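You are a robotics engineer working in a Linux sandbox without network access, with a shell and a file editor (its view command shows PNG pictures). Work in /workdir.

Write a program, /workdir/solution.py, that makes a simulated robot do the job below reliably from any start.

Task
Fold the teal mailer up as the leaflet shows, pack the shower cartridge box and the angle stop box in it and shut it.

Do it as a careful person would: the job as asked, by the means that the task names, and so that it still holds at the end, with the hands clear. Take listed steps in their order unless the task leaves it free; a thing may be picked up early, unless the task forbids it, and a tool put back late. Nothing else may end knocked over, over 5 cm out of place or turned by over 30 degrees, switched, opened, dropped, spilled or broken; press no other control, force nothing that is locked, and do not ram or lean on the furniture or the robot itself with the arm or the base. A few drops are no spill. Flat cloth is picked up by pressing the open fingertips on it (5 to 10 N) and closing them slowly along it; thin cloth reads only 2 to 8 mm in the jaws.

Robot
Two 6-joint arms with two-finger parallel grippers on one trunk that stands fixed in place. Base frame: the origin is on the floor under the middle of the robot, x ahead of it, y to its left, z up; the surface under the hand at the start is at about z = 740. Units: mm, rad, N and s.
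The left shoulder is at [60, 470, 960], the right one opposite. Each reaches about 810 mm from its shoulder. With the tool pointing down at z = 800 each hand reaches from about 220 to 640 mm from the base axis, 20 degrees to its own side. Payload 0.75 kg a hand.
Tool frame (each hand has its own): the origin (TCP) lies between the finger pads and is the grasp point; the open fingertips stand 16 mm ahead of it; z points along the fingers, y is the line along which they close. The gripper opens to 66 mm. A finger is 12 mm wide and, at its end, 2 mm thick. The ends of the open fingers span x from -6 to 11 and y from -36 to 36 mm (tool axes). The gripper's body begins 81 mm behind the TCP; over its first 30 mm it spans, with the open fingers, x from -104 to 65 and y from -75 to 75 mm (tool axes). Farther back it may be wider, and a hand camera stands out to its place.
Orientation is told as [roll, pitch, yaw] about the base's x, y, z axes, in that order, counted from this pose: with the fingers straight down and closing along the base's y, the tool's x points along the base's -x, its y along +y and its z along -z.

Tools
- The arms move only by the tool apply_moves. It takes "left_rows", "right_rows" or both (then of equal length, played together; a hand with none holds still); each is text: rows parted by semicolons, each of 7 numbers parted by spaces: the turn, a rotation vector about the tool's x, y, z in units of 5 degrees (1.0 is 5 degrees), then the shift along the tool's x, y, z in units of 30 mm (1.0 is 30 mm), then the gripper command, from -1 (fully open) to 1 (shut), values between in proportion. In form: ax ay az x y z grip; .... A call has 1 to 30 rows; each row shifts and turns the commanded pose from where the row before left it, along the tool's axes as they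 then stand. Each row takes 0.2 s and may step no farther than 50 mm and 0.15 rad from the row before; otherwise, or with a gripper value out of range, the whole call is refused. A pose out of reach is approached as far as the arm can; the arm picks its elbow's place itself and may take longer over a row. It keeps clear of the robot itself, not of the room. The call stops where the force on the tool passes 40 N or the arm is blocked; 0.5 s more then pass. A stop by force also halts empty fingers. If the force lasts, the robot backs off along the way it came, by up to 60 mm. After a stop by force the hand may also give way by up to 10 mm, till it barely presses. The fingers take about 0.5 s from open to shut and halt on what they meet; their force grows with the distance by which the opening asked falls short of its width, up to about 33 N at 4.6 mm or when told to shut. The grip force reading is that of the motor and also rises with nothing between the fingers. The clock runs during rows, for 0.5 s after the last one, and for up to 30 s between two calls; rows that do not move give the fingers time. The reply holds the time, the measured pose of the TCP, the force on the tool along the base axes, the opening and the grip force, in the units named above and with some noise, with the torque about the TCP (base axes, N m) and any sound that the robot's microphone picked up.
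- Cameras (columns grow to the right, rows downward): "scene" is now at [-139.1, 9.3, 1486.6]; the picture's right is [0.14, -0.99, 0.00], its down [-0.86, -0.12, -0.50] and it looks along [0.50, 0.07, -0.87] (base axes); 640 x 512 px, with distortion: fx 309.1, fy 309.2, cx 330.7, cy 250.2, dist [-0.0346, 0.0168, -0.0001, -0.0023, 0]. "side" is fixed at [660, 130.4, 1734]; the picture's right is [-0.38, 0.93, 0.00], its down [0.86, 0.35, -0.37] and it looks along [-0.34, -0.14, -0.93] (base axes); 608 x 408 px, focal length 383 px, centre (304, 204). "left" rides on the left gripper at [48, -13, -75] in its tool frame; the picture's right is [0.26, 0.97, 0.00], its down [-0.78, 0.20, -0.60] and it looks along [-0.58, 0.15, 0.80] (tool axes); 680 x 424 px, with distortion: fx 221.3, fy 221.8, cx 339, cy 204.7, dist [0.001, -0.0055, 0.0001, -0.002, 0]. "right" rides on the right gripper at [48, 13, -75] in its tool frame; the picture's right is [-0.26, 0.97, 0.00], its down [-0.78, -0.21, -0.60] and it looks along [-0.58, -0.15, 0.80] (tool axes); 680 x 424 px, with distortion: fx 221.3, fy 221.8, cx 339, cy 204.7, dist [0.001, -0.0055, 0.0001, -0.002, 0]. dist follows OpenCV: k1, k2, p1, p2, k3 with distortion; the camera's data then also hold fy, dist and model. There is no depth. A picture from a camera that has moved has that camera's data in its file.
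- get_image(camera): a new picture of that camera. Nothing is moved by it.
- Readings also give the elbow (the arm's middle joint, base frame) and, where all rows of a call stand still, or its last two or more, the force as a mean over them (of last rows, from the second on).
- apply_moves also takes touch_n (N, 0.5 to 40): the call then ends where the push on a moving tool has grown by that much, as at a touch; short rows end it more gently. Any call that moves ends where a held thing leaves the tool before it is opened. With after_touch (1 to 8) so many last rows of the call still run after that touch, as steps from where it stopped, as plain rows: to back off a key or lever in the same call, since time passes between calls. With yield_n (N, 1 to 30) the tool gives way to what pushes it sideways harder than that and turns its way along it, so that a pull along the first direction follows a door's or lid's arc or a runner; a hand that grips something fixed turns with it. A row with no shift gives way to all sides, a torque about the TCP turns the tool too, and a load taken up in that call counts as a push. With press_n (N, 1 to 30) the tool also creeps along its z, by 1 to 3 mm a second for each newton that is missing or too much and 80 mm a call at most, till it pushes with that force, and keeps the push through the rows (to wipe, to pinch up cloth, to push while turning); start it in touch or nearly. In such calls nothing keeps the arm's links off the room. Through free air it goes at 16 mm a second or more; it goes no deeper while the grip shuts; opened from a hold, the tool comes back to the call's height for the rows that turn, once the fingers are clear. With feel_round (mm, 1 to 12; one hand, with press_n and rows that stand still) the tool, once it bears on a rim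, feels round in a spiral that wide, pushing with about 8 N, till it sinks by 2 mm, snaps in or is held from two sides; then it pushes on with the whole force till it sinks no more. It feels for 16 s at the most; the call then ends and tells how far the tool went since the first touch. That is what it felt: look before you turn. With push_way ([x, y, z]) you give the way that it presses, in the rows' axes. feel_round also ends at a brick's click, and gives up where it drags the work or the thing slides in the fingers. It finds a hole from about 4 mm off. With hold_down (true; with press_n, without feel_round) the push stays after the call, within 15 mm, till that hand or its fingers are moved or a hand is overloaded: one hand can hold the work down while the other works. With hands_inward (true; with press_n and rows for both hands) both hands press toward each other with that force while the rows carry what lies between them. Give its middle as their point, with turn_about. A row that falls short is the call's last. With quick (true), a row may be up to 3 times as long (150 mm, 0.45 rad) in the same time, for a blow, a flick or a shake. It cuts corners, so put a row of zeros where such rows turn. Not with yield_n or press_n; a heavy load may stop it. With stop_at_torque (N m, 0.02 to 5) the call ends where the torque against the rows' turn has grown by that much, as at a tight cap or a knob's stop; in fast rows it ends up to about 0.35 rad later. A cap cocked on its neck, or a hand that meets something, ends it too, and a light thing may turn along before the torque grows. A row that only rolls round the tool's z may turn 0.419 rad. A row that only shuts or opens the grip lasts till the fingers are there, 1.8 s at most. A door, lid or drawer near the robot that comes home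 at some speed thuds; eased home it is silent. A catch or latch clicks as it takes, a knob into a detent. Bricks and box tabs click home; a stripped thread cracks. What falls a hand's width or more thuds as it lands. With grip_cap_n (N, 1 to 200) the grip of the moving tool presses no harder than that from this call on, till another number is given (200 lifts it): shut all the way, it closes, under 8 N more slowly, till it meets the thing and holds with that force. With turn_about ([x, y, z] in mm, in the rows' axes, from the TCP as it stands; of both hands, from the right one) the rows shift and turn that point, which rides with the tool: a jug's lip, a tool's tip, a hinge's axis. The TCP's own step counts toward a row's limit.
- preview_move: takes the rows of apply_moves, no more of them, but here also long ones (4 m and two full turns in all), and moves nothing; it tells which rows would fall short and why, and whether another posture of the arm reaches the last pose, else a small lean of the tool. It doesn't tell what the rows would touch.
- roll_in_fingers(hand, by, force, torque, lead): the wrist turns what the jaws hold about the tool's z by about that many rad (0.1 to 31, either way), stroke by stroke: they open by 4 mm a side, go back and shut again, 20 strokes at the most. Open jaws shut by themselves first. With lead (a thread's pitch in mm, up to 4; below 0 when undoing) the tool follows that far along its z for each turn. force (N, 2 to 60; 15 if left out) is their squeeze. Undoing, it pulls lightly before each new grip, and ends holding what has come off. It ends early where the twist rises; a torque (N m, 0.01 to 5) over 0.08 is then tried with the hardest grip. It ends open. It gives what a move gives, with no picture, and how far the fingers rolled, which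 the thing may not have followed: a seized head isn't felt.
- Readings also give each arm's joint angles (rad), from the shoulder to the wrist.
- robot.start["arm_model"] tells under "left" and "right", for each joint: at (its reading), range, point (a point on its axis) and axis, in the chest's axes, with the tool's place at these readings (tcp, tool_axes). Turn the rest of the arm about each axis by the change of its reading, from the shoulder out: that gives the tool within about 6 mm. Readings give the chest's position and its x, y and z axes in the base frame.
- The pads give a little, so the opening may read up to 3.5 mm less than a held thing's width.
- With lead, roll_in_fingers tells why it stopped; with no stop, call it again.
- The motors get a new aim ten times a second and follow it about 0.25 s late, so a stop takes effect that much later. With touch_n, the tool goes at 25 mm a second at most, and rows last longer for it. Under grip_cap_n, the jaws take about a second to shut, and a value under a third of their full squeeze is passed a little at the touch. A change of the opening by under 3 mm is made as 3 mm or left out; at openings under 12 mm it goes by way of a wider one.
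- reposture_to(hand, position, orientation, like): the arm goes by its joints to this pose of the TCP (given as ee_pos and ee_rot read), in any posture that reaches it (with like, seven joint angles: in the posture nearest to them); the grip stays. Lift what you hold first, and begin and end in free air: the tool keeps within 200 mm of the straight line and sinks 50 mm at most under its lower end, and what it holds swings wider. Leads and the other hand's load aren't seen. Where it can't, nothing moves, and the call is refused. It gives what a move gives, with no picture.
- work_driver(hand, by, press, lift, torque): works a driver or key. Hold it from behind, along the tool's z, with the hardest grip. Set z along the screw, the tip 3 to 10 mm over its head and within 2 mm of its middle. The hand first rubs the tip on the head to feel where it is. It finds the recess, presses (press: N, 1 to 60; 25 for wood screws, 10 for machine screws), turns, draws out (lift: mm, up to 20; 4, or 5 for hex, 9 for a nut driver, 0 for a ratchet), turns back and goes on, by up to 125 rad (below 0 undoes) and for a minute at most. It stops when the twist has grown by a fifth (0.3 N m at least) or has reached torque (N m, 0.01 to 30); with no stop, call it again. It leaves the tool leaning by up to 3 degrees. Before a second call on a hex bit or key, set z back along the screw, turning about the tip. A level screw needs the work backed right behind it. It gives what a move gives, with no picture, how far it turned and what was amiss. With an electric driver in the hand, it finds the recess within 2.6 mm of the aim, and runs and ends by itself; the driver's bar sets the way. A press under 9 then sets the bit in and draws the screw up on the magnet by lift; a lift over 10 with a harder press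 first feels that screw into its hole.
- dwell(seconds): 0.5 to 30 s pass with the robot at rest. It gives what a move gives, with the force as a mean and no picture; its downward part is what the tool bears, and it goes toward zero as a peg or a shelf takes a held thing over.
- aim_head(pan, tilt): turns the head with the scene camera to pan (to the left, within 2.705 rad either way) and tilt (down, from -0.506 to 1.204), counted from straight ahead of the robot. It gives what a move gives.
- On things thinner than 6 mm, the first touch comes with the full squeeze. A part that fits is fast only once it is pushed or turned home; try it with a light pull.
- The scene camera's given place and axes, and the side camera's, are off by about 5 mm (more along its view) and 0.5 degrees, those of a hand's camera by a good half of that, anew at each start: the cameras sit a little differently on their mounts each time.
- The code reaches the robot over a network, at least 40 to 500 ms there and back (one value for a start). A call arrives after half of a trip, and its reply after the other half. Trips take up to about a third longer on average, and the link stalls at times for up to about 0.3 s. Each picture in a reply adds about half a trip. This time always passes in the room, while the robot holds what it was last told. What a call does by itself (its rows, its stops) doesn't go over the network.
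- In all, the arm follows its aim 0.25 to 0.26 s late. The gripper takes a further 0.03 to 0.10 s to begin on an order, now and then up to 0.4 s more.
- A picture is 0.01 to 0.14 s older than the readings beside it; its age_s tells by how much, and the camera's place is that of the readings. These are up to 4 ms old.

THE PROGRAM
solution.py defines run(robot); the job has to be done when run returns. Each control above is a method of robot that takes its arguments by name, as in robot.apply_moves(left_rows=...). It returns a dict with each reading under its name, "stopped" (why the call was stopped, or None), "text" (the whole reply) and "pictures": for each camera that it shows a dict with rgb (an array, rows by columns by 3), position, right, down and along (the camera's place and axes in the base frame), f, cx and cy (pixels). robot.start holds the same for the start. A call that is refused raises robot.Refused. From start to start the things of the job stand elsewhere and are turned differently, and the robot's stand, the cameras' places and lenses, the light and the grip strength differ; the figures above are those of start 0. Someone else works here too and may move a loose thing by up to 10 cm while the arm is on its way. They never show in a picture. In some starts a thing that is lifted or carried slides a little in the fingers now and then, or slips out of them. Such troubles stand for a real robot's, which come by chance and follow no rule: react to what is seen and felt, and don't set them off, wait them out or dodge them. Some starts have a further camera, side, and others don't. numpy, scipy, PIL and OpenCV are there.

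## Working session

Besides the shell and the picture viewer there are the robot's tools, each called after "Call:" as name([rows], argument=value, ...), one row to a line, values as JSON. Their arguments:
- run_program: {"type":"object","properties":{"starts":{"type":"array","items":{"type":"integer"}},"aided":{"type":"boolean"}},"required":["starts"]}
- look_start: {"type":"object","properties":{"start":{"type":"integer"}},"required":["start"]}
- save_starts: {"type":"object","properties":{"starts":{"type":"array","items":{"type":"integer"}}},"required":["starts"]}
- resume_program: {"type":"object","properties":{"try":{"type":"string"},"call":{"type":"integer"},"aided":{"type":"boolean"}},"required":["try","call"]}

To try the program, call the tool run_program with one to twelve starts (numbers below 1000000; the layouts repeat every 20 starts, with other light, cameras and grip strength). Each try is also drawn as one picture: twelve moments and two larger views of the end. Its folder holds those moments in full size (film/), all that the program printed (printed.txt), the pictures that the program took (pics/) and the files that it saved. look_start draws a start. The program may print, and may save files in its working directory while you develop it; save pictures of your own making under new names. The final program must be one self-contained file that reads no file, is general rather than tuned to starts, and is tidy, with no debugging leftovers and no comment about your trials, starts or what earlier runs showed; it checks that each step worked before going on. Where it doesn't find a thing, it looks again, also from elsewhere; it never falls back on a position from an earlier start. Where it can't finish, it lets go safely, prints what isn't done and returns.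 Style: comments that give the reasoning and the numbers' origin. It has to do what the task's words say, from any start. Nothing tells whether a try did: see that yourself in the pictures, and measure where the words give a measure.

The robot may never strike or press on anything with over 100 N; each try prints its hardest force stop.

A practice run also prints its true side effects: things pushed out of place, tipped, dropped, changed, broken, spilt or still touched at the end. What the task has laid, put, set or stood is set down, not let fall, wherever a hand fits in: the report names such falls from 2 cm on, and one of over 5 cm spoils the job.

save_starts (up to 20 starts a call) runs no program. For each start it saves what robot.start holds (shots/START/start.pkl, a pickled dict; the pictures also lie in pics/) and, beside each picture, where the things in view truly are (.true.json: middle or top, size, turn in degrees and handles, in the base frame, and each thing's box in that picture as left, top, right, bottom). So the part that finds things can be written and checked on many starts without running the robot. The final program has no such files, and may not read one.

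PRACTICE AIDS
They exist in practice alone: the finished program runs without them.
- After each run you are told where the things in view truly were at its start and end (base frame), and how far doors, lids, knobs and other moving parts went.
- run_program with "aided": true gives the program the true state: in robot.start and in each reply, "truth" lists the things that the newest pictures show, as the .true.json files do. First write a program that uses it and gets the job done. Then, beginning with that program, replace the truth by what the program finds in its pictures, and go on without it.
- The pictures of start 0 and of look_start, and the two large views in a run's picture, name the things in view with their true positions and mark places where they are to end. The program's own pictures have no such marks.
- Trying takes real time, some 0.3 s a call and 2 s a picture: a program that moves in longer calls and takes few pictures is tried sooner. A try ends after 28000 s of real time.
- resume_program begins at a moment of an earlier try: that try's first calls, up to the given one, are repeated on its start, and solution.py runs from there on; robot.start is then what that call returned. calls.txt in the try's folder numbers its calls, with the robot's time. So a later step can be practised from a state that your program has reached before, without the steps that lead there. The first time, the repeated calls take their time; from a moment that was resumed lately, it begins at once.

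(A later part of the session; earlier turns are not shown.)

```bash
cd /workdir && cat dev/a_math.py dev/b_model.py dev/c_arm.py dev/e_bot.py
```

```text
import re

import cv2
import numpy as np
from numpy.lib.stride_tricks import sliding_window_view
from scipy.optimize import least_squares
from scipy.spatial.transform import Rotation

EX, EY, EZ = np.eye(3)
TABLE = 740.0


class Trouble(Exception):
    """A step did not work out."""


class OutOfReach(Trouble):
    """The arm cannot take a pose, or not smoothly."""


def vec(*a):
    return np.array(a, float)


def unit(v):
    return np.asarray(v, float) / np.linalg.norm(v)


def sind(a):
    return np.sin(np.radians(a))


def cosd(a):
    return np.cos(np.radians(a))


def wrap(a, period=360):
    return (a + period / 2) % period - period / 2


def expm(v):
    return cv2.Rodrigues(np.array(v, float))[0]


def logm(R):
    return Rotation.from_matrix(R).as_rotvec()


def rot(axis, degrees):
    return expm(unit(axis) * np.radians(degrees))


def heading(degrees):
    return vec(cosd(degrees), sind(degrees), 0)


def frame(z, y):
    """Tool axes with the fingers along z, closing as nearly along y as can be."""
    z = unit(z)
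    y = unit(y - z * (y @ z))
    return np.c_[np.cross(y, z), y, z]


def slant(way, dip, up):
    """Fingers along the level direction `way`, dipped by `dip` degrees, one above the other.

    up = 1 puts the tool's +y on top, -1 its -y.
    """
    return frame(way * cosd(dip) - EZ * sind(dip), up * (way * sind(dip) + EZ * cosd(dip)))


# ------------------------------------------------------------------ the mailer's shape
# Its own axes: x along the long side, y from the front wall toward the lid, z up, the
# origin under the middle of the floor. The outline is that of the flat blank, in mm.
CARD = 3.0
HUB = vec(0, 45, 0)  # the flat blank fits in a circle of 218 mm about this point of it


def both_halves(half):
    return half + [(-x, y) for x, y in half[::-1]]


def strip(x0, x1, y):
    return [(x0, -y), (x1, -y), (x1, y), (x0, y)]


EAR = [(90, 53.2), (132, 54), (136.6, 58.8), (136.6, 84.6), (112, 98.7), (90, 100.3)]
WING = [(82, 104.6), (88.5, 106.2), (94.8, 109.5), (103.8, 117.2), (110.2, 125.5), (117, 136.2),
        (123, 147.8), (123, 180.9), (82, 195.5)]
# name: the panel it hangs on, a point of its crease, the way out from there, its outline
PANELS = {
    'floor': (None, (0, 0), (1, 0), strip(-93.3, 93.3, 51.5)),
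    'front': ('floor', (0, -51.5), (0, -1), both_halves([(11, -102), (90, -102), (90, -51.5)])),
    'back': ('floor', (0, 51.5), (0, 1), both_halves([(90, 51.5), (90, 102.6)])),
    'lid': ('back', (0, 102.6), (0, 1), both_halves([(82, 102.6), (82, 202.1)])),
    'tuck': ('lid', (0, 202.1), (0, 1),
             both_halves([(76.5, 202.1), (76.5, 229), (74.3, 236), (69.8, 241), (63.5, 245), (55, 247)])),
}
END = {1: ' right', -1: ' left'}
for _side, _end in END.items():
    for _name, _parent, _x, _outline in (
            ('front ear', 'front', 90, [(x, -y) for x, y in EAR]),
            ('back ear', 'back', 90, EAR),
            ('wing', 'lid', 82, WING),
            ('outer', 'floor', 93.3, strip(93.3, 144.3, 52.7)),
            ('rim', 'outer' + _end, 144.3, strip(144.3, 151.1, 48.5)),
            ('inner', 'rim' + _end, 151.1, [(151.1, -48.5), (199.5, -45.8), (199.5, 45.8), (151.1, 48.5)])):
        PANELS[_name + _end] = (_parent, (_side * _x, 0), (_side, 0), [(_side * x, y) for x, y in _outline])
INDEX = {name: i for i, name in enumerate(PANELS)}
CORNERS = [np.array([(x, y, z) for x, y in panel[3] for z in (0, CARD)]) for panel in PANELS.values()]
# CARRIED[i, j]: panel i moves when crease j turns
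CARRIED = np.eye(len(PANELS), dtype=bool)
for _name, _panel in PANELS.items():
    if _panel[0]:
        CARRIED[INDEX[_name]] |= CARRIED[INDEX[_panel[0]]]


def bounding_planes(name):
    """A panel as the planes that bound it (normal, offset), and which of these faces are teal.

    Both sides and the creases are; the cut edges show the brown flutes.
    """
    outline = np.array(PANELS[name][3], float)
    sides = np.roll(outline, -1, 0) - outline
    normals = sides[:, ::-1] * vec(1, -1) / np.linalg.norm(sides, axis=1, keepdims=True)
    normals *= np.sign(normals[0] @ (outline[0] - outline.mean(0)))
    creases = [(crease, out) for other, (parent, crease, out, _) in PANELS.items() if parent and name in (other, parent)]
    teal = [any(abs(n @ out) > 0.999 and abs((p - crease) @ out) < 0.1 for crease, out in creases)
            for n, p in zip(normals, outline)]
    planes = np.c_[normals, np.zeros(len(outline)), (normals * outline).sum(1)]
    return np.r_[planes, [(0, 0, 1, CARD), (0, 0, -1, 0)]], np.array(teal + [True, True])


def outline_samples(spacing):
    """Panel, place and direction of points along both faces' outlines."""
    found = []
    for i, (_, _, _, outline) in enumerate(PANELS.values()):
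        outline = np.array(outline, float)
        for a, b in zip(outline, np.roll(outline, -1, 0)):
            n = max(1, int(np.linalg.norm(b - a) / spacing))
            found += [(i, *(a + (b - a) * (k + 0.5) / n), z, *(b - a) / n, 0) for k in range(n) for z in (0, CARD)]
    found = np.array(found)
    # The thumb notch takes 22 mm out of the front wall's edge.
    found = found[(np.abs(found[:, 1]) > 12) | (found[:, 2] > -100)]
    return found[:, 0].astype(int), found[:, 1:4], found[:, 4:]


PLANES = [bounding_planes(name) for name in PANELS]
SAMPLES = outline_samples(5)


def place_panels(x, y, angles):
    """Rotation, shift, crease axis and crease point of each panel; angles[0] is the yaw."""
    R, t, axes = [rot(EZ, angles[0])], [vec(x, y, TABLE)], [EZ]
    points = [t[0]]
    for (parent, crease, out, _), angle in zip(list(PANELS.values())[1:], angles[1:]):
        j, crease, axis = INDEX[parent], vec(*crease, CARD / 2), vec(out[1], -out[0], 0)
        turn = rot(axis, angle)
        axes.append(R[j] @ axis)
        points.append(t[j] + R[j] @ crease)
        t.append(t[j] + R[j] @ (crease - turn @ crease))
        R.append(R[j] @ turn)
    return np.array(R), np.array(t), np.array(axes), np.array(points)


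# ------------------------------------------------------------------ the arms
JOINTS = [0, 1, 3, 4, 5, 6]  # the third of the seven readings belongs to no joint
# Measured on the arms: how stiff each joint's motor is (N mm/rad), and by how much (rad)
# friction keeps it short of its aim.
STIFFNESS = vec(80, 230, 220, 50, 90, 15) * 1000
STICKING = vec(0.004, 0.0115, 0.0085, 0.004, 0.0035, 0.006)
OPEN = 66.0
TIP = vec(3, 0, 16)  # middle of the shut fingertips, in tool axes
# The finger on the +y side with the jaws shut: a pyramid from the tip to the knuckle, then a post.
FINGER = np.array([(-3, 0, 16), (9, 0, 16), (-3, 2.5, 16), (9, 2.5, 16), (-21, 7, -58), (29, 6, -52),
                   (29, 20, -52), (24, 27, -60), (-21, 26, -60), (-21, 8, -81), (19, 8, -81),
                   (19, 30, -81), (-21, 30, -81)], float)


def block(xs, ys, zs):
    return np.array([(x, y, z) for x in xs for y in ys for z in zs], float)


# The gripper's body is a cross of the fingers' rail and the camera bracket, then comes the wrist.
BODY = [block((-22, 22), (-75, 75), (-120, -81)), block((-104, 65), (-25, 25), (-140, -65)),
        block((-35, 35), (-35, 35), (-230, -110))]
DECK = block((-200, 172), (-600, 600), (700, 835))  # the robot's own base, which hides the table's near edge


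class Kinematics:
    def __init__(self, start, hand):
        model, chest = start['arm_model'][hand], np.array(start['chest position'], float)
        self.at = np.array(model['at'])[JOINTS]
        self.low, self.high = np.array(model['range'])[JOINTS].T
        self.points = np.array(model['point'], float)[JOINTS] + chest
        self.axes = np.array([unit(model['axis'][j]) for j in JOINTS])
        self.tcp = np.array(model['tcp']) + chest
        self.tool = Rotation.from_matrix(np.array(model['tool_axes']).T).as_matrix()

    def forward(self, q):
        """The TCP, the tool's axes, and each joint's axis and a point on it."""
        R, t, axes, points = np.eye(3), np.zeros(3), [], []
        for axis, point, turn in zip(self.axes, self.points, q - self.at):
            axes.append(R @ axis)
            points.append(R @ point + t)
            Q = expm(axis * turn)
            t, R = t + R @ (point - Q @ point), R @ Q
        return R @ self.tcp + t, R @ self.tool, np.array(axes), np.array(points)

    def inverse(self, p, R, q):
        """Joint angles near q for a pose, and what is left (mm; turns count at the hand's length)."""
        q = np.array(q, float)
        for _ in range(60):
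            now, Q, axes, points = self.forward(q)
            error = np.r_[p - now, logm(R @ Q.T) * 200]
            if np.abs(error).max() < 0.01:
                break
            J = np.r_[np.cross(axes, now - points).T, axes.T * 200]
            step = np.linalg.solve(J.T @ J + np.eye(6) * min(100, error @ error * 0.01 + 1e-3), J.T @ error)
            q += step * min(1, 0.3 / np.abs(step).max())
        return q, np.abs(error).max()

    def posture(self, p, R):
        """The one posture used for a pose: elbow up, wrist bent downward."""
        q = self.inverse(p, R, self.at)[0]
        if q[4] < 0:
            q[3:] = q[3] + np.pi, -q[4], q[5] + np.pi
        return wrap(q, 2 * np.pi)

    def allows(self, q):
        return bool(((q > self.low + 0.06) & (q < self.high - 0.06)).all())


class Arm:
    """One arm, steered by the true pose (p, R) of a working point `tip` on the tool.

    The motors get that pose's joint angles, less the encoders' offsets that the cameras
    have shown, plus what friction will swallow, plus what it takes to press with `force`.
    """

    def __init__(self, bot, hand):
        self.bot, self.hand = bot, hand
        self.side = -1 if hand == 'left' else 1  # the arm reaches in along side * y
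        self.kin = Kinematics(bot.reading, hand)
        self.offsets = np.zeros(6)
        self.tip, self.opening, self.load = TIP, OPEN, None
        # Per joint: a steady lag and the friction's band, learnt from moves through the air.
        self.lag = np.c_[np.zeros(6), STICKING]
        self.lag_cov = np.tile(np.diag([0.003 ** 2, 0.002 ** 2]), (6, 1, 1))
        self.restart()

    def read_pose(self):
        r = self.bot.reading
        turn = Rotation.from_euler('xyz', r[self.hand + '_ee_rot']).as_matrix()
        return np.array(r[self.hand + '_ee_pos'], float), turn @ np.diag([-1.0, 1, -1])

    def read_joints(self, pose=None):
        near = np.array(self.bot.reading[self.hand + '_joint angles'])[JOINTS]
        return self.kin.inverse(*(pose or self.read_pose()), near)[0]

    def true_pose(self):
        return self.kin.forward(self.read_joints() + self.offsets)[:2]

    def where(self):
        p, R = self.true_pose()
        return p + R @ self.tip

    def gap(self):
        return self.bot.reading[self.hand + '_opening']

    def felt(self):
        return np.array(self.bot.reading[self.hand + '_ft_force'], float)

    def from_here(self):
        """Plan on from where the hand has got to, not from where it was sent."""
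        self.q, self.p, self.R = self.read_joints(), self.where(), self.true_pose()[1]

    def restart(self):
        """After a stop the robot takes the measured pose as its command."""
        self.from_here()
        self.sent, self.aim = self.read_pose(), self.q.copy()
        self.force, self.extra, self.lean, self.give = np.zeros(3), np.zeros(3), np.zeros(6), np.zeros(6)

    def work_with(self, tip):
        self.p, self.tip = self.p + self.R @ (tip - self.tip), tip

    def row(self, p, R, opening):
        """The row that takes the command toward this pose, as far as a row may."""
        p0, R0 = self.sent
        turn = logm(R0.T @ R)
        part = 1 / max(1, np.linalg.norm(p - p0) / 49, np.linalg.norm(turn) / 0.147)
        self.sent = p0 + (p - p0) * part, R0 @ expm(turn * part)
        values = np.r_[np.degrees(turn) / 5 * part, (p - p0) @ R0 / 30 * part, np.clip(1 - 2 * opening / OPEN, -1, 1)]
        return ' '.join('%.5f' % v for v in values)

    def solve(self, p, R, near):
        q, left = self.kin.inverse(p - R @ self.tip, R, near + self.offsets)
        if left > 0.5 or not self.kin.allows(q - self.offsets):
            raise OutOfReach(f'the {self.hand} hand cannot reach {np.round(p)}')
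        return q - self.offsets

    def plan(self, way):
        """Commands, one a row, through the waypoints: dicts of p, R, opening, force, step (mm a row), n (rows)."""
        before, commands = dict(self.__dict__), []
        try:
            for point in way:
                p0, R0, f0 = self.p, self.R, self.force
                p1, R1, f1 = point.get('p', p0), point.get('R', R0), point.get('force', f0)
                self.opening = point.get('opening', self.opening)
                turn = logm(R0.T @ R1)
                # A row may carry the TCP 50 mm and 0.15 rad; the rest is room for the corrections.
                n = int(np.ceil(max(point.get('n', 1), np.linalg.norm(p1 - p0) / point.get('step', 25),
                                    np.linalg.norm(p1 - p0 - (R1 - R0) @ self.tip) / 34,
                                    np.linalg.norm(turn) / 0.1) - 1e-6))
                for t in np.arange(1, n + 1) / n:
                    commands += self.step_to(p0 + (p1 - p0) * t, R0 @ expm(turn * t), f0 + (f1 - f0) * t)
                self.p, self.R, self.force = p1, R1, f1
        except OutOfReach:
            self.__dict__.update(before)
            raise
        return commands

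    def step_to(self, p, R, force):
        q = self.solve(p, R, self.q)
        if np.abs(q - self.q).max() > 0.35:
            raise OutOfReach(f'the {self.hand} wrist would whip round at {np.round(p)}')
        _, _, axes, points = self.kin.forward(q + self.offsets)
        give = np.cross(axes, p - points) @ (force + self.extra * force.any()) / STIFFNESS
        # Friction acts against the way a joint last went; it flips within a milliradian.
        self.lean = np.clip(self.lean + (q - self.q + 0.3 * (give - self.give)) / 0.001, -1, 1)
        self.lag_cov = self.lag_cov + np.diag([np.abs(q - self.q).max() * 0.006 ** 2, 0])
        self.q, self.give = q, give
        before, self.aim = self.aim, q + self.lag[:, 0] + self.lean * self.lag[:, 1] + give
        (p0, R0), (p1, R1) = self.kin.forward(before)[:2], self.kin.forward(self.aim)[:2]
        n = int(max(np.linalg.norm(p1 - p0) / 48, np.linalg.norm(logm(R0.T @ R1)) / 0.145)) + 1
        return [self.command(before + (self.aim - before) * (i + 1) / n) for i in range(n)]

    def command(self, aim):
        return *self.kin.forward(aim)[:2], self.opening

    def learn(self, q_before):
        """Kalman step for each joint that has just slid to rest in free air."""
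        q = self.read_joints()
        for j in range(6):
            if abs(q[j] - q_before[j]) > 0.003 and abs(self.lean[j]) == 1:
                h, P = vec(1, self.lean[j]), self.lag_cov[j]
                gain = P @ h / (h @ P @ h + 0.002 ** 2)
                self.lag[j] += gain * (self.aim[j] - q[j] - h @ self.lag[j])
                P -= np.outer(gain, h @ P)

    def follow(self, way, **options):
        self.bot.play({self: way}, **options)

    def fly(self, way, within=None):
        """Follow the way through free air; with `within`, nudge until that near its end."""
        self.bot.fly({self: way}, within)

    def insist(self, within, most):
        """In touch: push on, by up to `most` N more than planned, till the tip is that near its place."""
        for _ in range(3):
            short = self.p - self.where()
            if np.linalg.norm(short) < within:
                return True
            self.q = self.read_joints()
            _, _, axes, points = self.kin.forward(self.q + self.offsets)
            levers = np.cross(axes, self.p - points)
            extra = self.extra + 0.7 * np.linalg.solve(levers.T @ (levers / STIFFNESS[:, None]), short)
            self.extra = extra / max(1, np.linalg.norm(extra) / most)
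            self.follow([{}])
        return np.linalg.norm(self.p - self.where()) < within

    def swing_way(self, p, R, **point):
        """Waypoints that turn all joints evenly, which no wrist singularity can upset."""
        q0, q1 = self.q, self.solve(p, R, self.kin.posture(p - R @ self.tip, R) - self.offsets)
        n = int(np.abs(q1 - q0).max() / 0.055) + 1
        poses = [self.kin.forward(q0 + (q1 - q0) * i / n + self.offsets)[:2] for i in range(1, n + 1)]
        return [dict(point, p=tcp + Q @ self.tip, R=Q, step=40) for tcp, Q in poses]

    def fingers(self):
        """Corner points of both fingers in the base frame."""
        p, R = self.true_pose()
        return [p + ((FINGER + EY * self.gap() / 2) * vec(1, s, 1)) @ R.T for s in (1, -1)]

    def links(self):
        """Rough convex bodies of the gripper's body, the forearm and the upper arm."""
        p, R, _, points = self.kin.forward(self.read_joints() + self.offsets)
        cube = block(*[(-32, 32)] * 3)
        return [p + part @ R.T for part in BODY] + [np.r_[points[i] + cube, points[j] + cube] for i, j in ((1, 2), (2, 4))]


# ------------------------------------------------------------------ the robot as a whole
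class Bot:
    def __init__(self, robot):
        self.robot, self.reading = robot, robot.start
        self.arms = self.left, self.right = Arm(self, 'left'), Arm(self, 'right')
        self.sight = Sight(self)

    def arm(self, hand):
        return self.left if hand == 'left' else self.right

    def call(self, control, **arguments):
        reply = getattr(self.robot, control)(**arguments)
        if 'left_ee_pos' in reply:
            self.reading = reply
        return reply

    def picture(self, camera):
        return self.call('get_image', camera=camera)['pictures'][camera]

    def play(self, ways, **options):
        """Take each arm along its way, together."""
        before = {arm: dict(arm.__dict__) for arm in ways}
        try:
            plans = {arm: arm.plan(way) for arm, way in ways.items()}
        except OutOfReach:
            for arm in ways:
                arm.__dict__.update(before[arm])
            raise
        count, done = max(map(len, plans.values())), 0
        for _ in range(count + 3):
            sent = {arm: arm.sent for arm in plans}
            rows = {arm.hand + '_rows': ';'.join(arm.row(*plan[min(i, len(plan) - 1)]) for i in range(done, min(done + 30, count)))
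                    for arm, plan in plans.items()}
            try:
                reply, options = self.call('apply_moves', **rows, **options), {}
            except self.robot.Refused as refusal:
                for arm in plans:
                    arm.sent = sent[arm]
                    arm.from_here()
                raise Trouble(f'a move was refused: {refusal}')
            if 'left the tool' in (reply['stopped'] or '') and not any(arm.load for arm in ways):
                # Card sliding past a finger counts as a loss. Any stop slackens both arms, so both go on.
                for arm in self.arms:
                    arm.sent = arm.read_pose()
                    plans.setdefault(arm, [arm.command(arm.aim)])
                done += max(int(re.search(r'row (\d+)', reply['text']).group(1)), 1)
                count = max(count, done + 2)
            elif reply['stopped'] or 'short' in reply['text']:
                for arm in self.arms:
                    arm.restart()
                raise Trouble(reply['stopped'] or 'a move fell short')
            else:
                done += 30
            if done >= count:
                break

    def fly(self, ways, within=None):
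        for arm in ways:
            arm.extra = np.zeros(3)
        for _ in range(4):
            before = {arm: arm.read_joints() for arm in ways}
            self.play({arm: [dict(way[0], force=np.zeros(3))] + way[1:] for arm, way in ways.items()})
            for arm in ways:
                arm.learn(before[arm])
            ways = {arm: [{}] for arm in ways if within and np.linalg.norm(arm.where() - arm.p) > within}
            if not ways:
                break
            for arm in ways:
                arm.q = arm.read_joints()
```

```bash
cd /workdir && cat dev/z_debug.py; cat /tmp/steer.py; cat /tmp/ears.py; cat /tmp/cand.py; cat lg.sh; cat replay.py; cat /tmp/lv.py; cat /tmp/ed.py
```

```text
# ================= development only
import pickle, base64
np.set_printoptions(precision=1, suppress=True, linewidth=200)
TN={'front wall':'front','back wall':'back','lid':'lid','tuck flap':'tuck'}
for _e in ('left','right'):
    TN.update({f'{_e} front ear':f'front ear {_e}',f'{_e} back ear':f'back ear {_e}',f'{_e} lid wing':f'wing {_e}',f'{_e} outer wall':f'outer {_e}',f'{_e} wall top':f'rim {_e}',f'{_e} inner wall':f'inner {_e}'})
def short(n): return ''.join(w[0] for w in n.split()) if ' ' in n else n
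class DevBot(Job):
    def __init__(s,robot):
        s.n=0;s.T={};s.last={};s.S={};s.mark=None
        if 'SNAP' in globals():
            d=pickle.loads(base64.b64decode(SNAP));s.robot=robot
            s.__dict__.update(d['bot']);s.arms=s.left,s.right=Arm.__new__(Arm),Arm.__new__(Arm);s.sight=Sight.__new__(Sight)
            s.views=[];bs=s.boxes;s.boxes=[Box.__new__(Box) for _ in bs]
            for o,v in zip(s.boxes,bs): o.__dict__.update(v)
            for o,v in zip((*s.arms,s.sight),d['parts']): o.__dict__.update(v);o.bot=s
            for a in s.arms: a.__dict__.setdefault('extra',np.zeros(3));k=Kinematics.__new__(Kinematics);k.__dict__.update(a.kin);a.kin=k
        else: super().__init__(robot)
        s.upd(robot.start)
    def snap(s):
        bot={k:v for k,v in s.__dict__.items() if k not in('robot','arms','left','right','sight','views','boxes')}
        bot['boxes']=[b.__dict__ for b in s.boxes]
        bot['reading']={k:v for k,v in s.reading.items() if k not in('pictures','truth','arm_model')}
        parts=[{k:(v.__dict__ if k=='kin' else None if k=='load' else v) for k,v in o.__dict__.items() if k!='bot'} for o in (*s.arms,s.sight)]
        with open('state.pkl','ab') as f: pickle.dump(dict(n=s.n,bot=bot,parts=parts),f)
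    def log(s,*a):
        if 'DRY' in globals(): print(*a)
        with open('log.txt','a') as f: print(*a,file=f)
    def upd(s,r):
        for t in r.get('truth') or []:
            o=s.T.get(t['name']);s.T[t['name']]=dict(t,n=s.n)
            if o and t['name'] in('teal mailer','shower cartridge box','angle stop box'):
                d=np.linalg.norm(np.subtract(o['centre'],t['centre']))
                if d>12 and not any(a.load and a.load.name==t['name'] for a in getattr(s,'arms',())): s.log('   moved',s.n,t['name'],o['centre'],t['centre'],o['yaw'],t['yaw'])
    def call(s,control,**k):
        s.n+=1;r=super().call(control,**k);s.upd(r)
        if r.get('stopped') or 'short' in r.get('text','') or s.extra(r): s.log('!!',s.n,control,(r.get('stopped') or '')[:70],s.extra(r)[:200])
        return r
    def picture(s,camera):
        s.snap();pic=super().picture(camera)
        if 'DRY' not in globals():
            with open('v%03d_%s.pkl'%(s.n,camera),'wb') as f: pickle.dump(dict(pic,T=s.T,rgb=cv2.imencode('.png',np.ascontiguousarray(pic['rgb']))[1]),f)
        return pic
    def play(s,ways,**k):
        if 'DRY' in globals(): s.robot.bot=s
        return super().play(ways,**k)
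    def extra(s,r):
        std=('time_s','left_','right_','chest','head pan','right joints','left joints','stopped in','stops so far')
        return ' | '.join(l for l in r.get('text','').split('\n') if l.strip() and not l.startswith(std)) if 'left_ee_pos' in r else ''
    def tang(s,name): return s.truth().get(name,0)
    def truth(s): return {TN[k[12:]]:t['now'] for k,t in s.T.items() if k[12:] in TN}
    def tr(s,full=False):
        cur={short(k):round(v) for k,v in s.truth().items()};m=s.T.get('teal mailer');o=[]
        if m: cur['M']=(*m['centre'],m['yaw'],m['tilt'])
        for k,v in cur.items():
            if (full and v!=0) or s.last.get(k,0)!=v: o.append(f'{k}={v:.0f}' if k!='M' else 'M=(%.0f %.0f %.0f y%.0f t%.0f)'%v)
        s.last=cur;return ' '.join(o)
    def say(s,tag,*arms):
        Q=s.sight.axes();o=f'#{s.n} {tag}'
        for a in arms:
            p=a.where();o+=f" {a.hand[0]}{Q@(p-s.sight.centre())} e{Q@(p-a.p)} F{np.round(Q@a.felt()).astype(int)}"+(' w%.1f'%a.gap() if 1<a.gap()<64 else '')
        s.log(o,s.tr());s.snap()
    def debug_fit(s,views,x,hits,share):
        m=s.T.get('teal mailer');t=s.truth();o=''
        if m: o='d(%.1f %.1f %.1f)'%(x[30]-m['centre'][0],x[31]-m['centre'][1],wrap(x[32]-m['yaw']))
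        o+=''.join(f' {short(k)}={x[32+INDEX[k]]:.0f}/{v:.0f}' for k,v in t.items() if abs(x[32+INDEX[k]]-v)>2.5)
        if s.S.get('verbose',1) or share<.6: s.log(f"   see#{s.n} {''.join(v.camera[0] for v in views)} {hits} {share:.2f} {o}")
        for v in views if share<.75 else ():
            off,J,_,uv,_=s.sight.match(v,x,3);im=v.rgb.copy();im[v.usable<.5]//=2
            for p,e in zip(uv,off): cv2.circle(im,tuple(np.round(p).astype(int)),0 if v.camera=='scene' else 1,(255,255,0) if abs(e)<1.5 else (255,0,0),-1)
            if share<.75: cv2.imwrite('o%03d_%s.jpg'%(s.n,v.camera),im[::-1,::-1,::-1] if v.camera!='scene' else im[...,::-1])
    def say_box(s,tag,b):
        t=s.T.get(b.name)
        if t: s.log(f"   {tag}#{s.n} {b.name[:6]} fit {b.misfit:.2f} d{b.p-t['centre']} yaw {wrap(np.degrees(np.arctan2(b.R[1,0],b.R[0,0]))-t['yaw'],180):.1f} tilt {np.degrees(np.arccos(min(1,abs(b.R[2,2])))):.0f}/{t['tilt']}")
    def packed(s,b):
        r=super().packed(b);t=s.T.get(b.name)
        if t: s.log('   packed',r,np.round(getattr(b,'inside',0),2),s.sight.axes()@(t['centre']-vec(*s.T['teal mailer']['centre'][:2],TABLE)),'yaw %.0f'%wrap(t['yaw']-s.sight.yaw(),180),'tilt',t['tilt'])
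        return r
    def note(s,what):
        s.snap();cur=s.tr(True).split(' M=');prev=s.S.get('prev',[]);s.S['prev']=cur[0].split()
        o=f"#{s.n} {what}: "+' '.join(c for c in cur[0].split() if c not in prev)+' '+cur[-1]
        s.log('==',o)
        if 'DRY' not in globals() and not s.S.get('loud'): s.S.setdefault('notes',[]).append(o)
def run(robot):
    b=DevBot(robot)
    global print
    out=print
    def print(*a,**k):
        if 'DRY' not in globals():
            if not k:
                with open('log.txt','a') as f: out('>>',*a,file=f)
        out(*a,**k)
    try: main(b)
    except Trouble as e:
        import traceback;print('TROUBLE',e,[f.name+':%d'%f.lineno for f in traceback.extract_tb(e.__traceback__)][2:])
    finally: b.snap();print(*b.S.get('notes',[])[-2:],sep='\n');print('END',b.n,b.tr(True))
_solve=Arm.solve
def solve(self,p,R,near):
    try: return _solve(self,p,R,near)
    except OutOfReach as e:
        import traceback
        q,left=self.kin.inverse(p-R@self.tip,R,near+self.offsets)
        self.bot.log('   reach',[f.name+':%d'%f.lineno for f in traceback.extract_stack()][-7:-2],np.round(q-self.offsets,2).tolist(),'left %.1f'%left);raise
Arm.solve=solve
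import re,glob,sys
for r in sorted(glob.glob('/workdir/runs/%s*'%sys.argv[1])):
    L=open(r+'/log.txt').read().split('\n');cur={};out=[];M=None
    for l in L:
        if l.startswith('#') or l.startswith('=='):
            for k,v in re.findall(r' (lid|tuck|wr|wl)=(-?\d+)(?![/\d])',l): cur[k]=int(v)
            m=re.search(r'M=\((-?\d+) (-?\d+) \d+ y(-?\d+)',l)
            if m: M=[int(v) for v in m.groups()]
        if 'steady r' in l: st=re.search(r'r\[\s*([\d.]+)',l).group(1);M0=M;rest=dict(cur)
        if 'steer [52. ' in l or 'steer [52.  ' in l:
            if out: print(r[-3:],' '.join(out))
            out=['h%s r%d/%d:'%(st,rest['lid'],rest['tuck'])]
        if out and ('steer [' in l or 'follow (86' in l or 'follow (75' in l or ' off ' in l):
            e=re.search(r'e\[([^\]]*)\]',l);e=e and [round(float(v)) for v in e.group(1).split()]
            out.append('%d/%d'%(cur['lid'],cur['tuck'])+('w%d'%cur['wr'] if cur['wr']>93 else '')+('(%d,%d)'%tuple(e[1:]) if e else '')+('M%+d'%(M[0]-M0[0]) if abs(M[0]-M0[0])>1 else ''))
            if ' off ' in l: print(r[-3:],' '.join(out));out=[]
    if out: print(r[-3:],' '.join(out))
import re,glob,sys
for r in sorted(glob.glob('/workdir/runs/05[89]_*')):
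    L=open(r+'/log.txt').read().split('\n');cur={};out=[];on=False;see=''
    for l in L:
        if l.startswith('#') or l.startswith('=='):
            for k,v in re.findall(r' (front|back|rr|ir|fel|bel)=(-?\d+)(?![/\d])',l): cur[k]=int(v)
        if 'see#' in l: see=l
        if 'raising the right outer' in l and not on: out.append('pre %d/%d %s'%(cur['front'],cur['back'],' '.join(re.findall(r'(?:front|back|fel|bel)=\S+',see))))
        if 'on ears' in l or 'ears held' in l:
            on=True
            p=re.search(r'l\[([^\]]*)\]',l).group(1).split();w=re.search(r' w([\d.]+)',l)
            out.append('w%s z%s %d/%d'%(w.group(1) if w else 66,p[2],cur['front'],cur['back']))
        if on and 'roll [90 90' in l: out.append('-> %d/%d rr=%d'%(cur['front'],cur['back'],cur['rr']));break
    print(r[-12:],' | '.join(out))
import sys;sys.path.insert(0,'/workdir')
from replay import *
b=Replay(sys.argv[1]);n=int(sys.argv[2])
_fit=Sight.fit
def fit(s,views,x):
    r=_fit(s,views,x);loose=[k for k in list(PANELS)[1:] if k not in s.fast]
    print('  from',{short(k):round(x[32+INDEX[k]]) for k in loose},'to',[round(r[0][32+INDEX[k]]) for k in loose],r[2],'%.2f'%r[3],'%.0f'%(r[2]*r[3]));return r
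Sight.fit=fit
b.step(n-2);print(b.line)
#!/bin/bash
# lg.sh run from to [width]: log lines by call number
grep -v '^>> *\(#\|==\|see#\|moved\|!!\|seen#\|in hand#\|packed\)' /workdir/runs/$1/log.txt | awk -v a=$2 -v b=$3 '{if(match($0,/#[0-9]+/))n=substr($0,RSTART+1,RLENGTH-1)+0; else if($1=="!!")n=$2+0; if(n>=a&&n<=b)print}' | sed 's/  */ /g; s/\[ /[/g; s/ \]/]/g' | cut -c1-${4:-200}
"""replay.py RUN [from to]: run the present vision code over each recorded survey, from the recorded belief"""
import sys,glob,pickle,time,os,re
import numpy as np,cv2
sys.path.insert(0,'/workdir')
from tools import snaps
G={}
exec(''.join(open(f).read() for f in sorted(glob.glob('/workdir/dev/[a-z]_*.py'))),G)
globals().update({k:v for k,v in G.items() if not k.startswith('__') and k!='run'})
def lv(f):
    d=pickle.load(open(f,'rb'));d['rgb']=cv2.imdecode(d['rgb'],1);return d
class Replay(Job):
    def __init__(s,run):
        s.dir=sorted(glob.glob(f'/workdir/runs/{run}*'),key=len)[0];s.snaps=snaps(run);d=s.snaps[min(s.snaps)]
        s.files={int(f.split('/')[-1][1:4]):f for f in glob.glob(s.dir+'/v*.pkl')}
        st=pickle.load(open('/workdir/shots/%d/start.pkl'%(int(run.split('start')[1])%20),'rb'))
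        s.robot=None;s.reading=st;s.arms=s.left,s.right=Arm(s,'left'),Arm(s,'right');s.sight=Sight(s)
        for a,v in zip(s.arms,d['parts']): a.kin.__dict__.update(v['kin'])
        s.draw=False
    def cam(s,n): return s.files[n].split('_')[-1][:-4] if n in s.files else None
    def picture(s,camera):
        s.n+=1;s.reading=s.snaps[s.n-1]['bot']['reading'];d=lv(s.files[s.n]);s.T=d['T'];return d
    def truth(s): return {TN[k[12:]]:(t['now'],s.n-t['n']) for k,t in s.T.items() if k[12:] in TN}
    def debug_fit(s,views,x,hits,share):
        t=s.truth();o=''
        if 'teal mailer' in s.T: m=s.T['teal mailer'];d=x[30:33]-np.r_[m['centre'][:2],m['yaw']];d[2]=wrap(d[2]);o='d(%.0f %.0f %.1f)'%tuple(d)
        s.err={k:x[32+INDEX[k]]-v for k,(v,age) in t.items() if k not in s.sight.fast}
        o+=''.join(f' {short(k)}={x[32+INDEX[k]]:.0f}/{t[k][0]:.0f}' for k,e in s.err.items() if abs(e)>2.5)
        s.line=f"#{s.n} {hits} {share:.2f} {o}";s.share=share
        if s.draw:
            for v in views:
                off,J,_,uv,_=s.sight.match(v,x,3);im=v.rgb.copy();im[v.usable<.5]//=2;im=cv2.resize(im,None,fx=2,fy=2,interpolation=cv2.INTER_CUBIC)
                for p,e in zip(uv,off): cv2.circle(im,tuple(np.round(p*2+.5).astype(int)),1,(255,255,0) if abs(e)<1.5 else (255,0,0),-1)
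                cv2.imwrite('/workdir/pics/o%03d_%s.jpg'%(s.n,v.camera),im[::-1,::-1,::-1] if v.camera!='scene' else im[...,::-1])
    def groups(s): return [n for n in sorted(s.files) if (s.cam(n),s.cam(n+1),s.cam(n+2))==('scene','left','right')]
    def load(s,n):
        S=s.sight;d=s.snaps[n-1]['parts'];S.__dict__.update({k:(v.copy() if hasattr(v,'copy') else v) for k,v in d[2].items()})
        for a,v in zip(s.arms,d): a.offsets=v['offsets']
        if 'seen' not in d[2]:
            prev=[m for m in s.groups() if m<n-4]
            S.seen=s.snaps[min(k for k in s.snaps if k>=prev[-1]+2)]['parts'][2]['x'] if prev else S.x.copy()
        s.n=n-1
    def step(s,n):
        s.load(n);s.views=[s.sight.view(c) for c in('scene','left','right')];return s.sight.find(s.views,.6)
if __name__=='__main__':
    b=Replay(sys.argv[1]);lo,hi=map(int,sys.argv[2:4]) if len(sys.argv)>3 else (0,9999)
    for n in b.groups():
        if lo<=n+2<=hi:
            b.draw=lo==hi;t=time.time();ok=b.step(n)
            if os.environ.get('ALL') or lo==hi or b.share<.72 or max(map(abs,b.err.values()),default=0)>6: print(sys.argv[1][-3:],b.line,'' if ok else 'REFUSED','%.0fs'%(time.time()-t),flush=True)
import sys,pickle,cv2,glob,numpy as np
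def lv(f):
    d=pickle.load(open(f,'rb'));d['rgb']=cv2.imdecode(d['rgb'],1);return d
if __name__=='__main__':
    run=sys.argv[1];sc=float(sys.argv[2]);cols=int(sys.argv[3]);ims=[]
    for n in sys.argv[4:]:
        f=glob.glob(f'/workdir/runs/{run}/v{int(n):03d}_*.pkl')[0];im=lv(f)['rgb'][...,::-1]
        if 'scene' in f: im=cv2.resize(im[170:340,200:473],(680,424),interpolation=cv2.INTER_CUBIC)
        else: im=im[::-1,::-1]
        im=cv2.resize(im,None,fx=sc,fy=sc,interpolation=cv2.INTER_AREA);cv2.putText(im,f.split('/')[-1][:-4],(3,12),0,.45,(0,255,255));ims.append(im)
    while len(ims)%cols: ims.append(ims[0]*0)
    cv2.imwrite('/workdir/pics/s.png',np.vstack([np.hstack(ims[i:i+cols]) for i in range(0,len(ims),cols)]))
def sub(path, pairs):
    s=open(path).read()
    for a,b in pairs:
        assert s.count(a)==1,(path,s.count(a),a)
        s=s.replace(a,b)
    open(path,'w').write(s)
```

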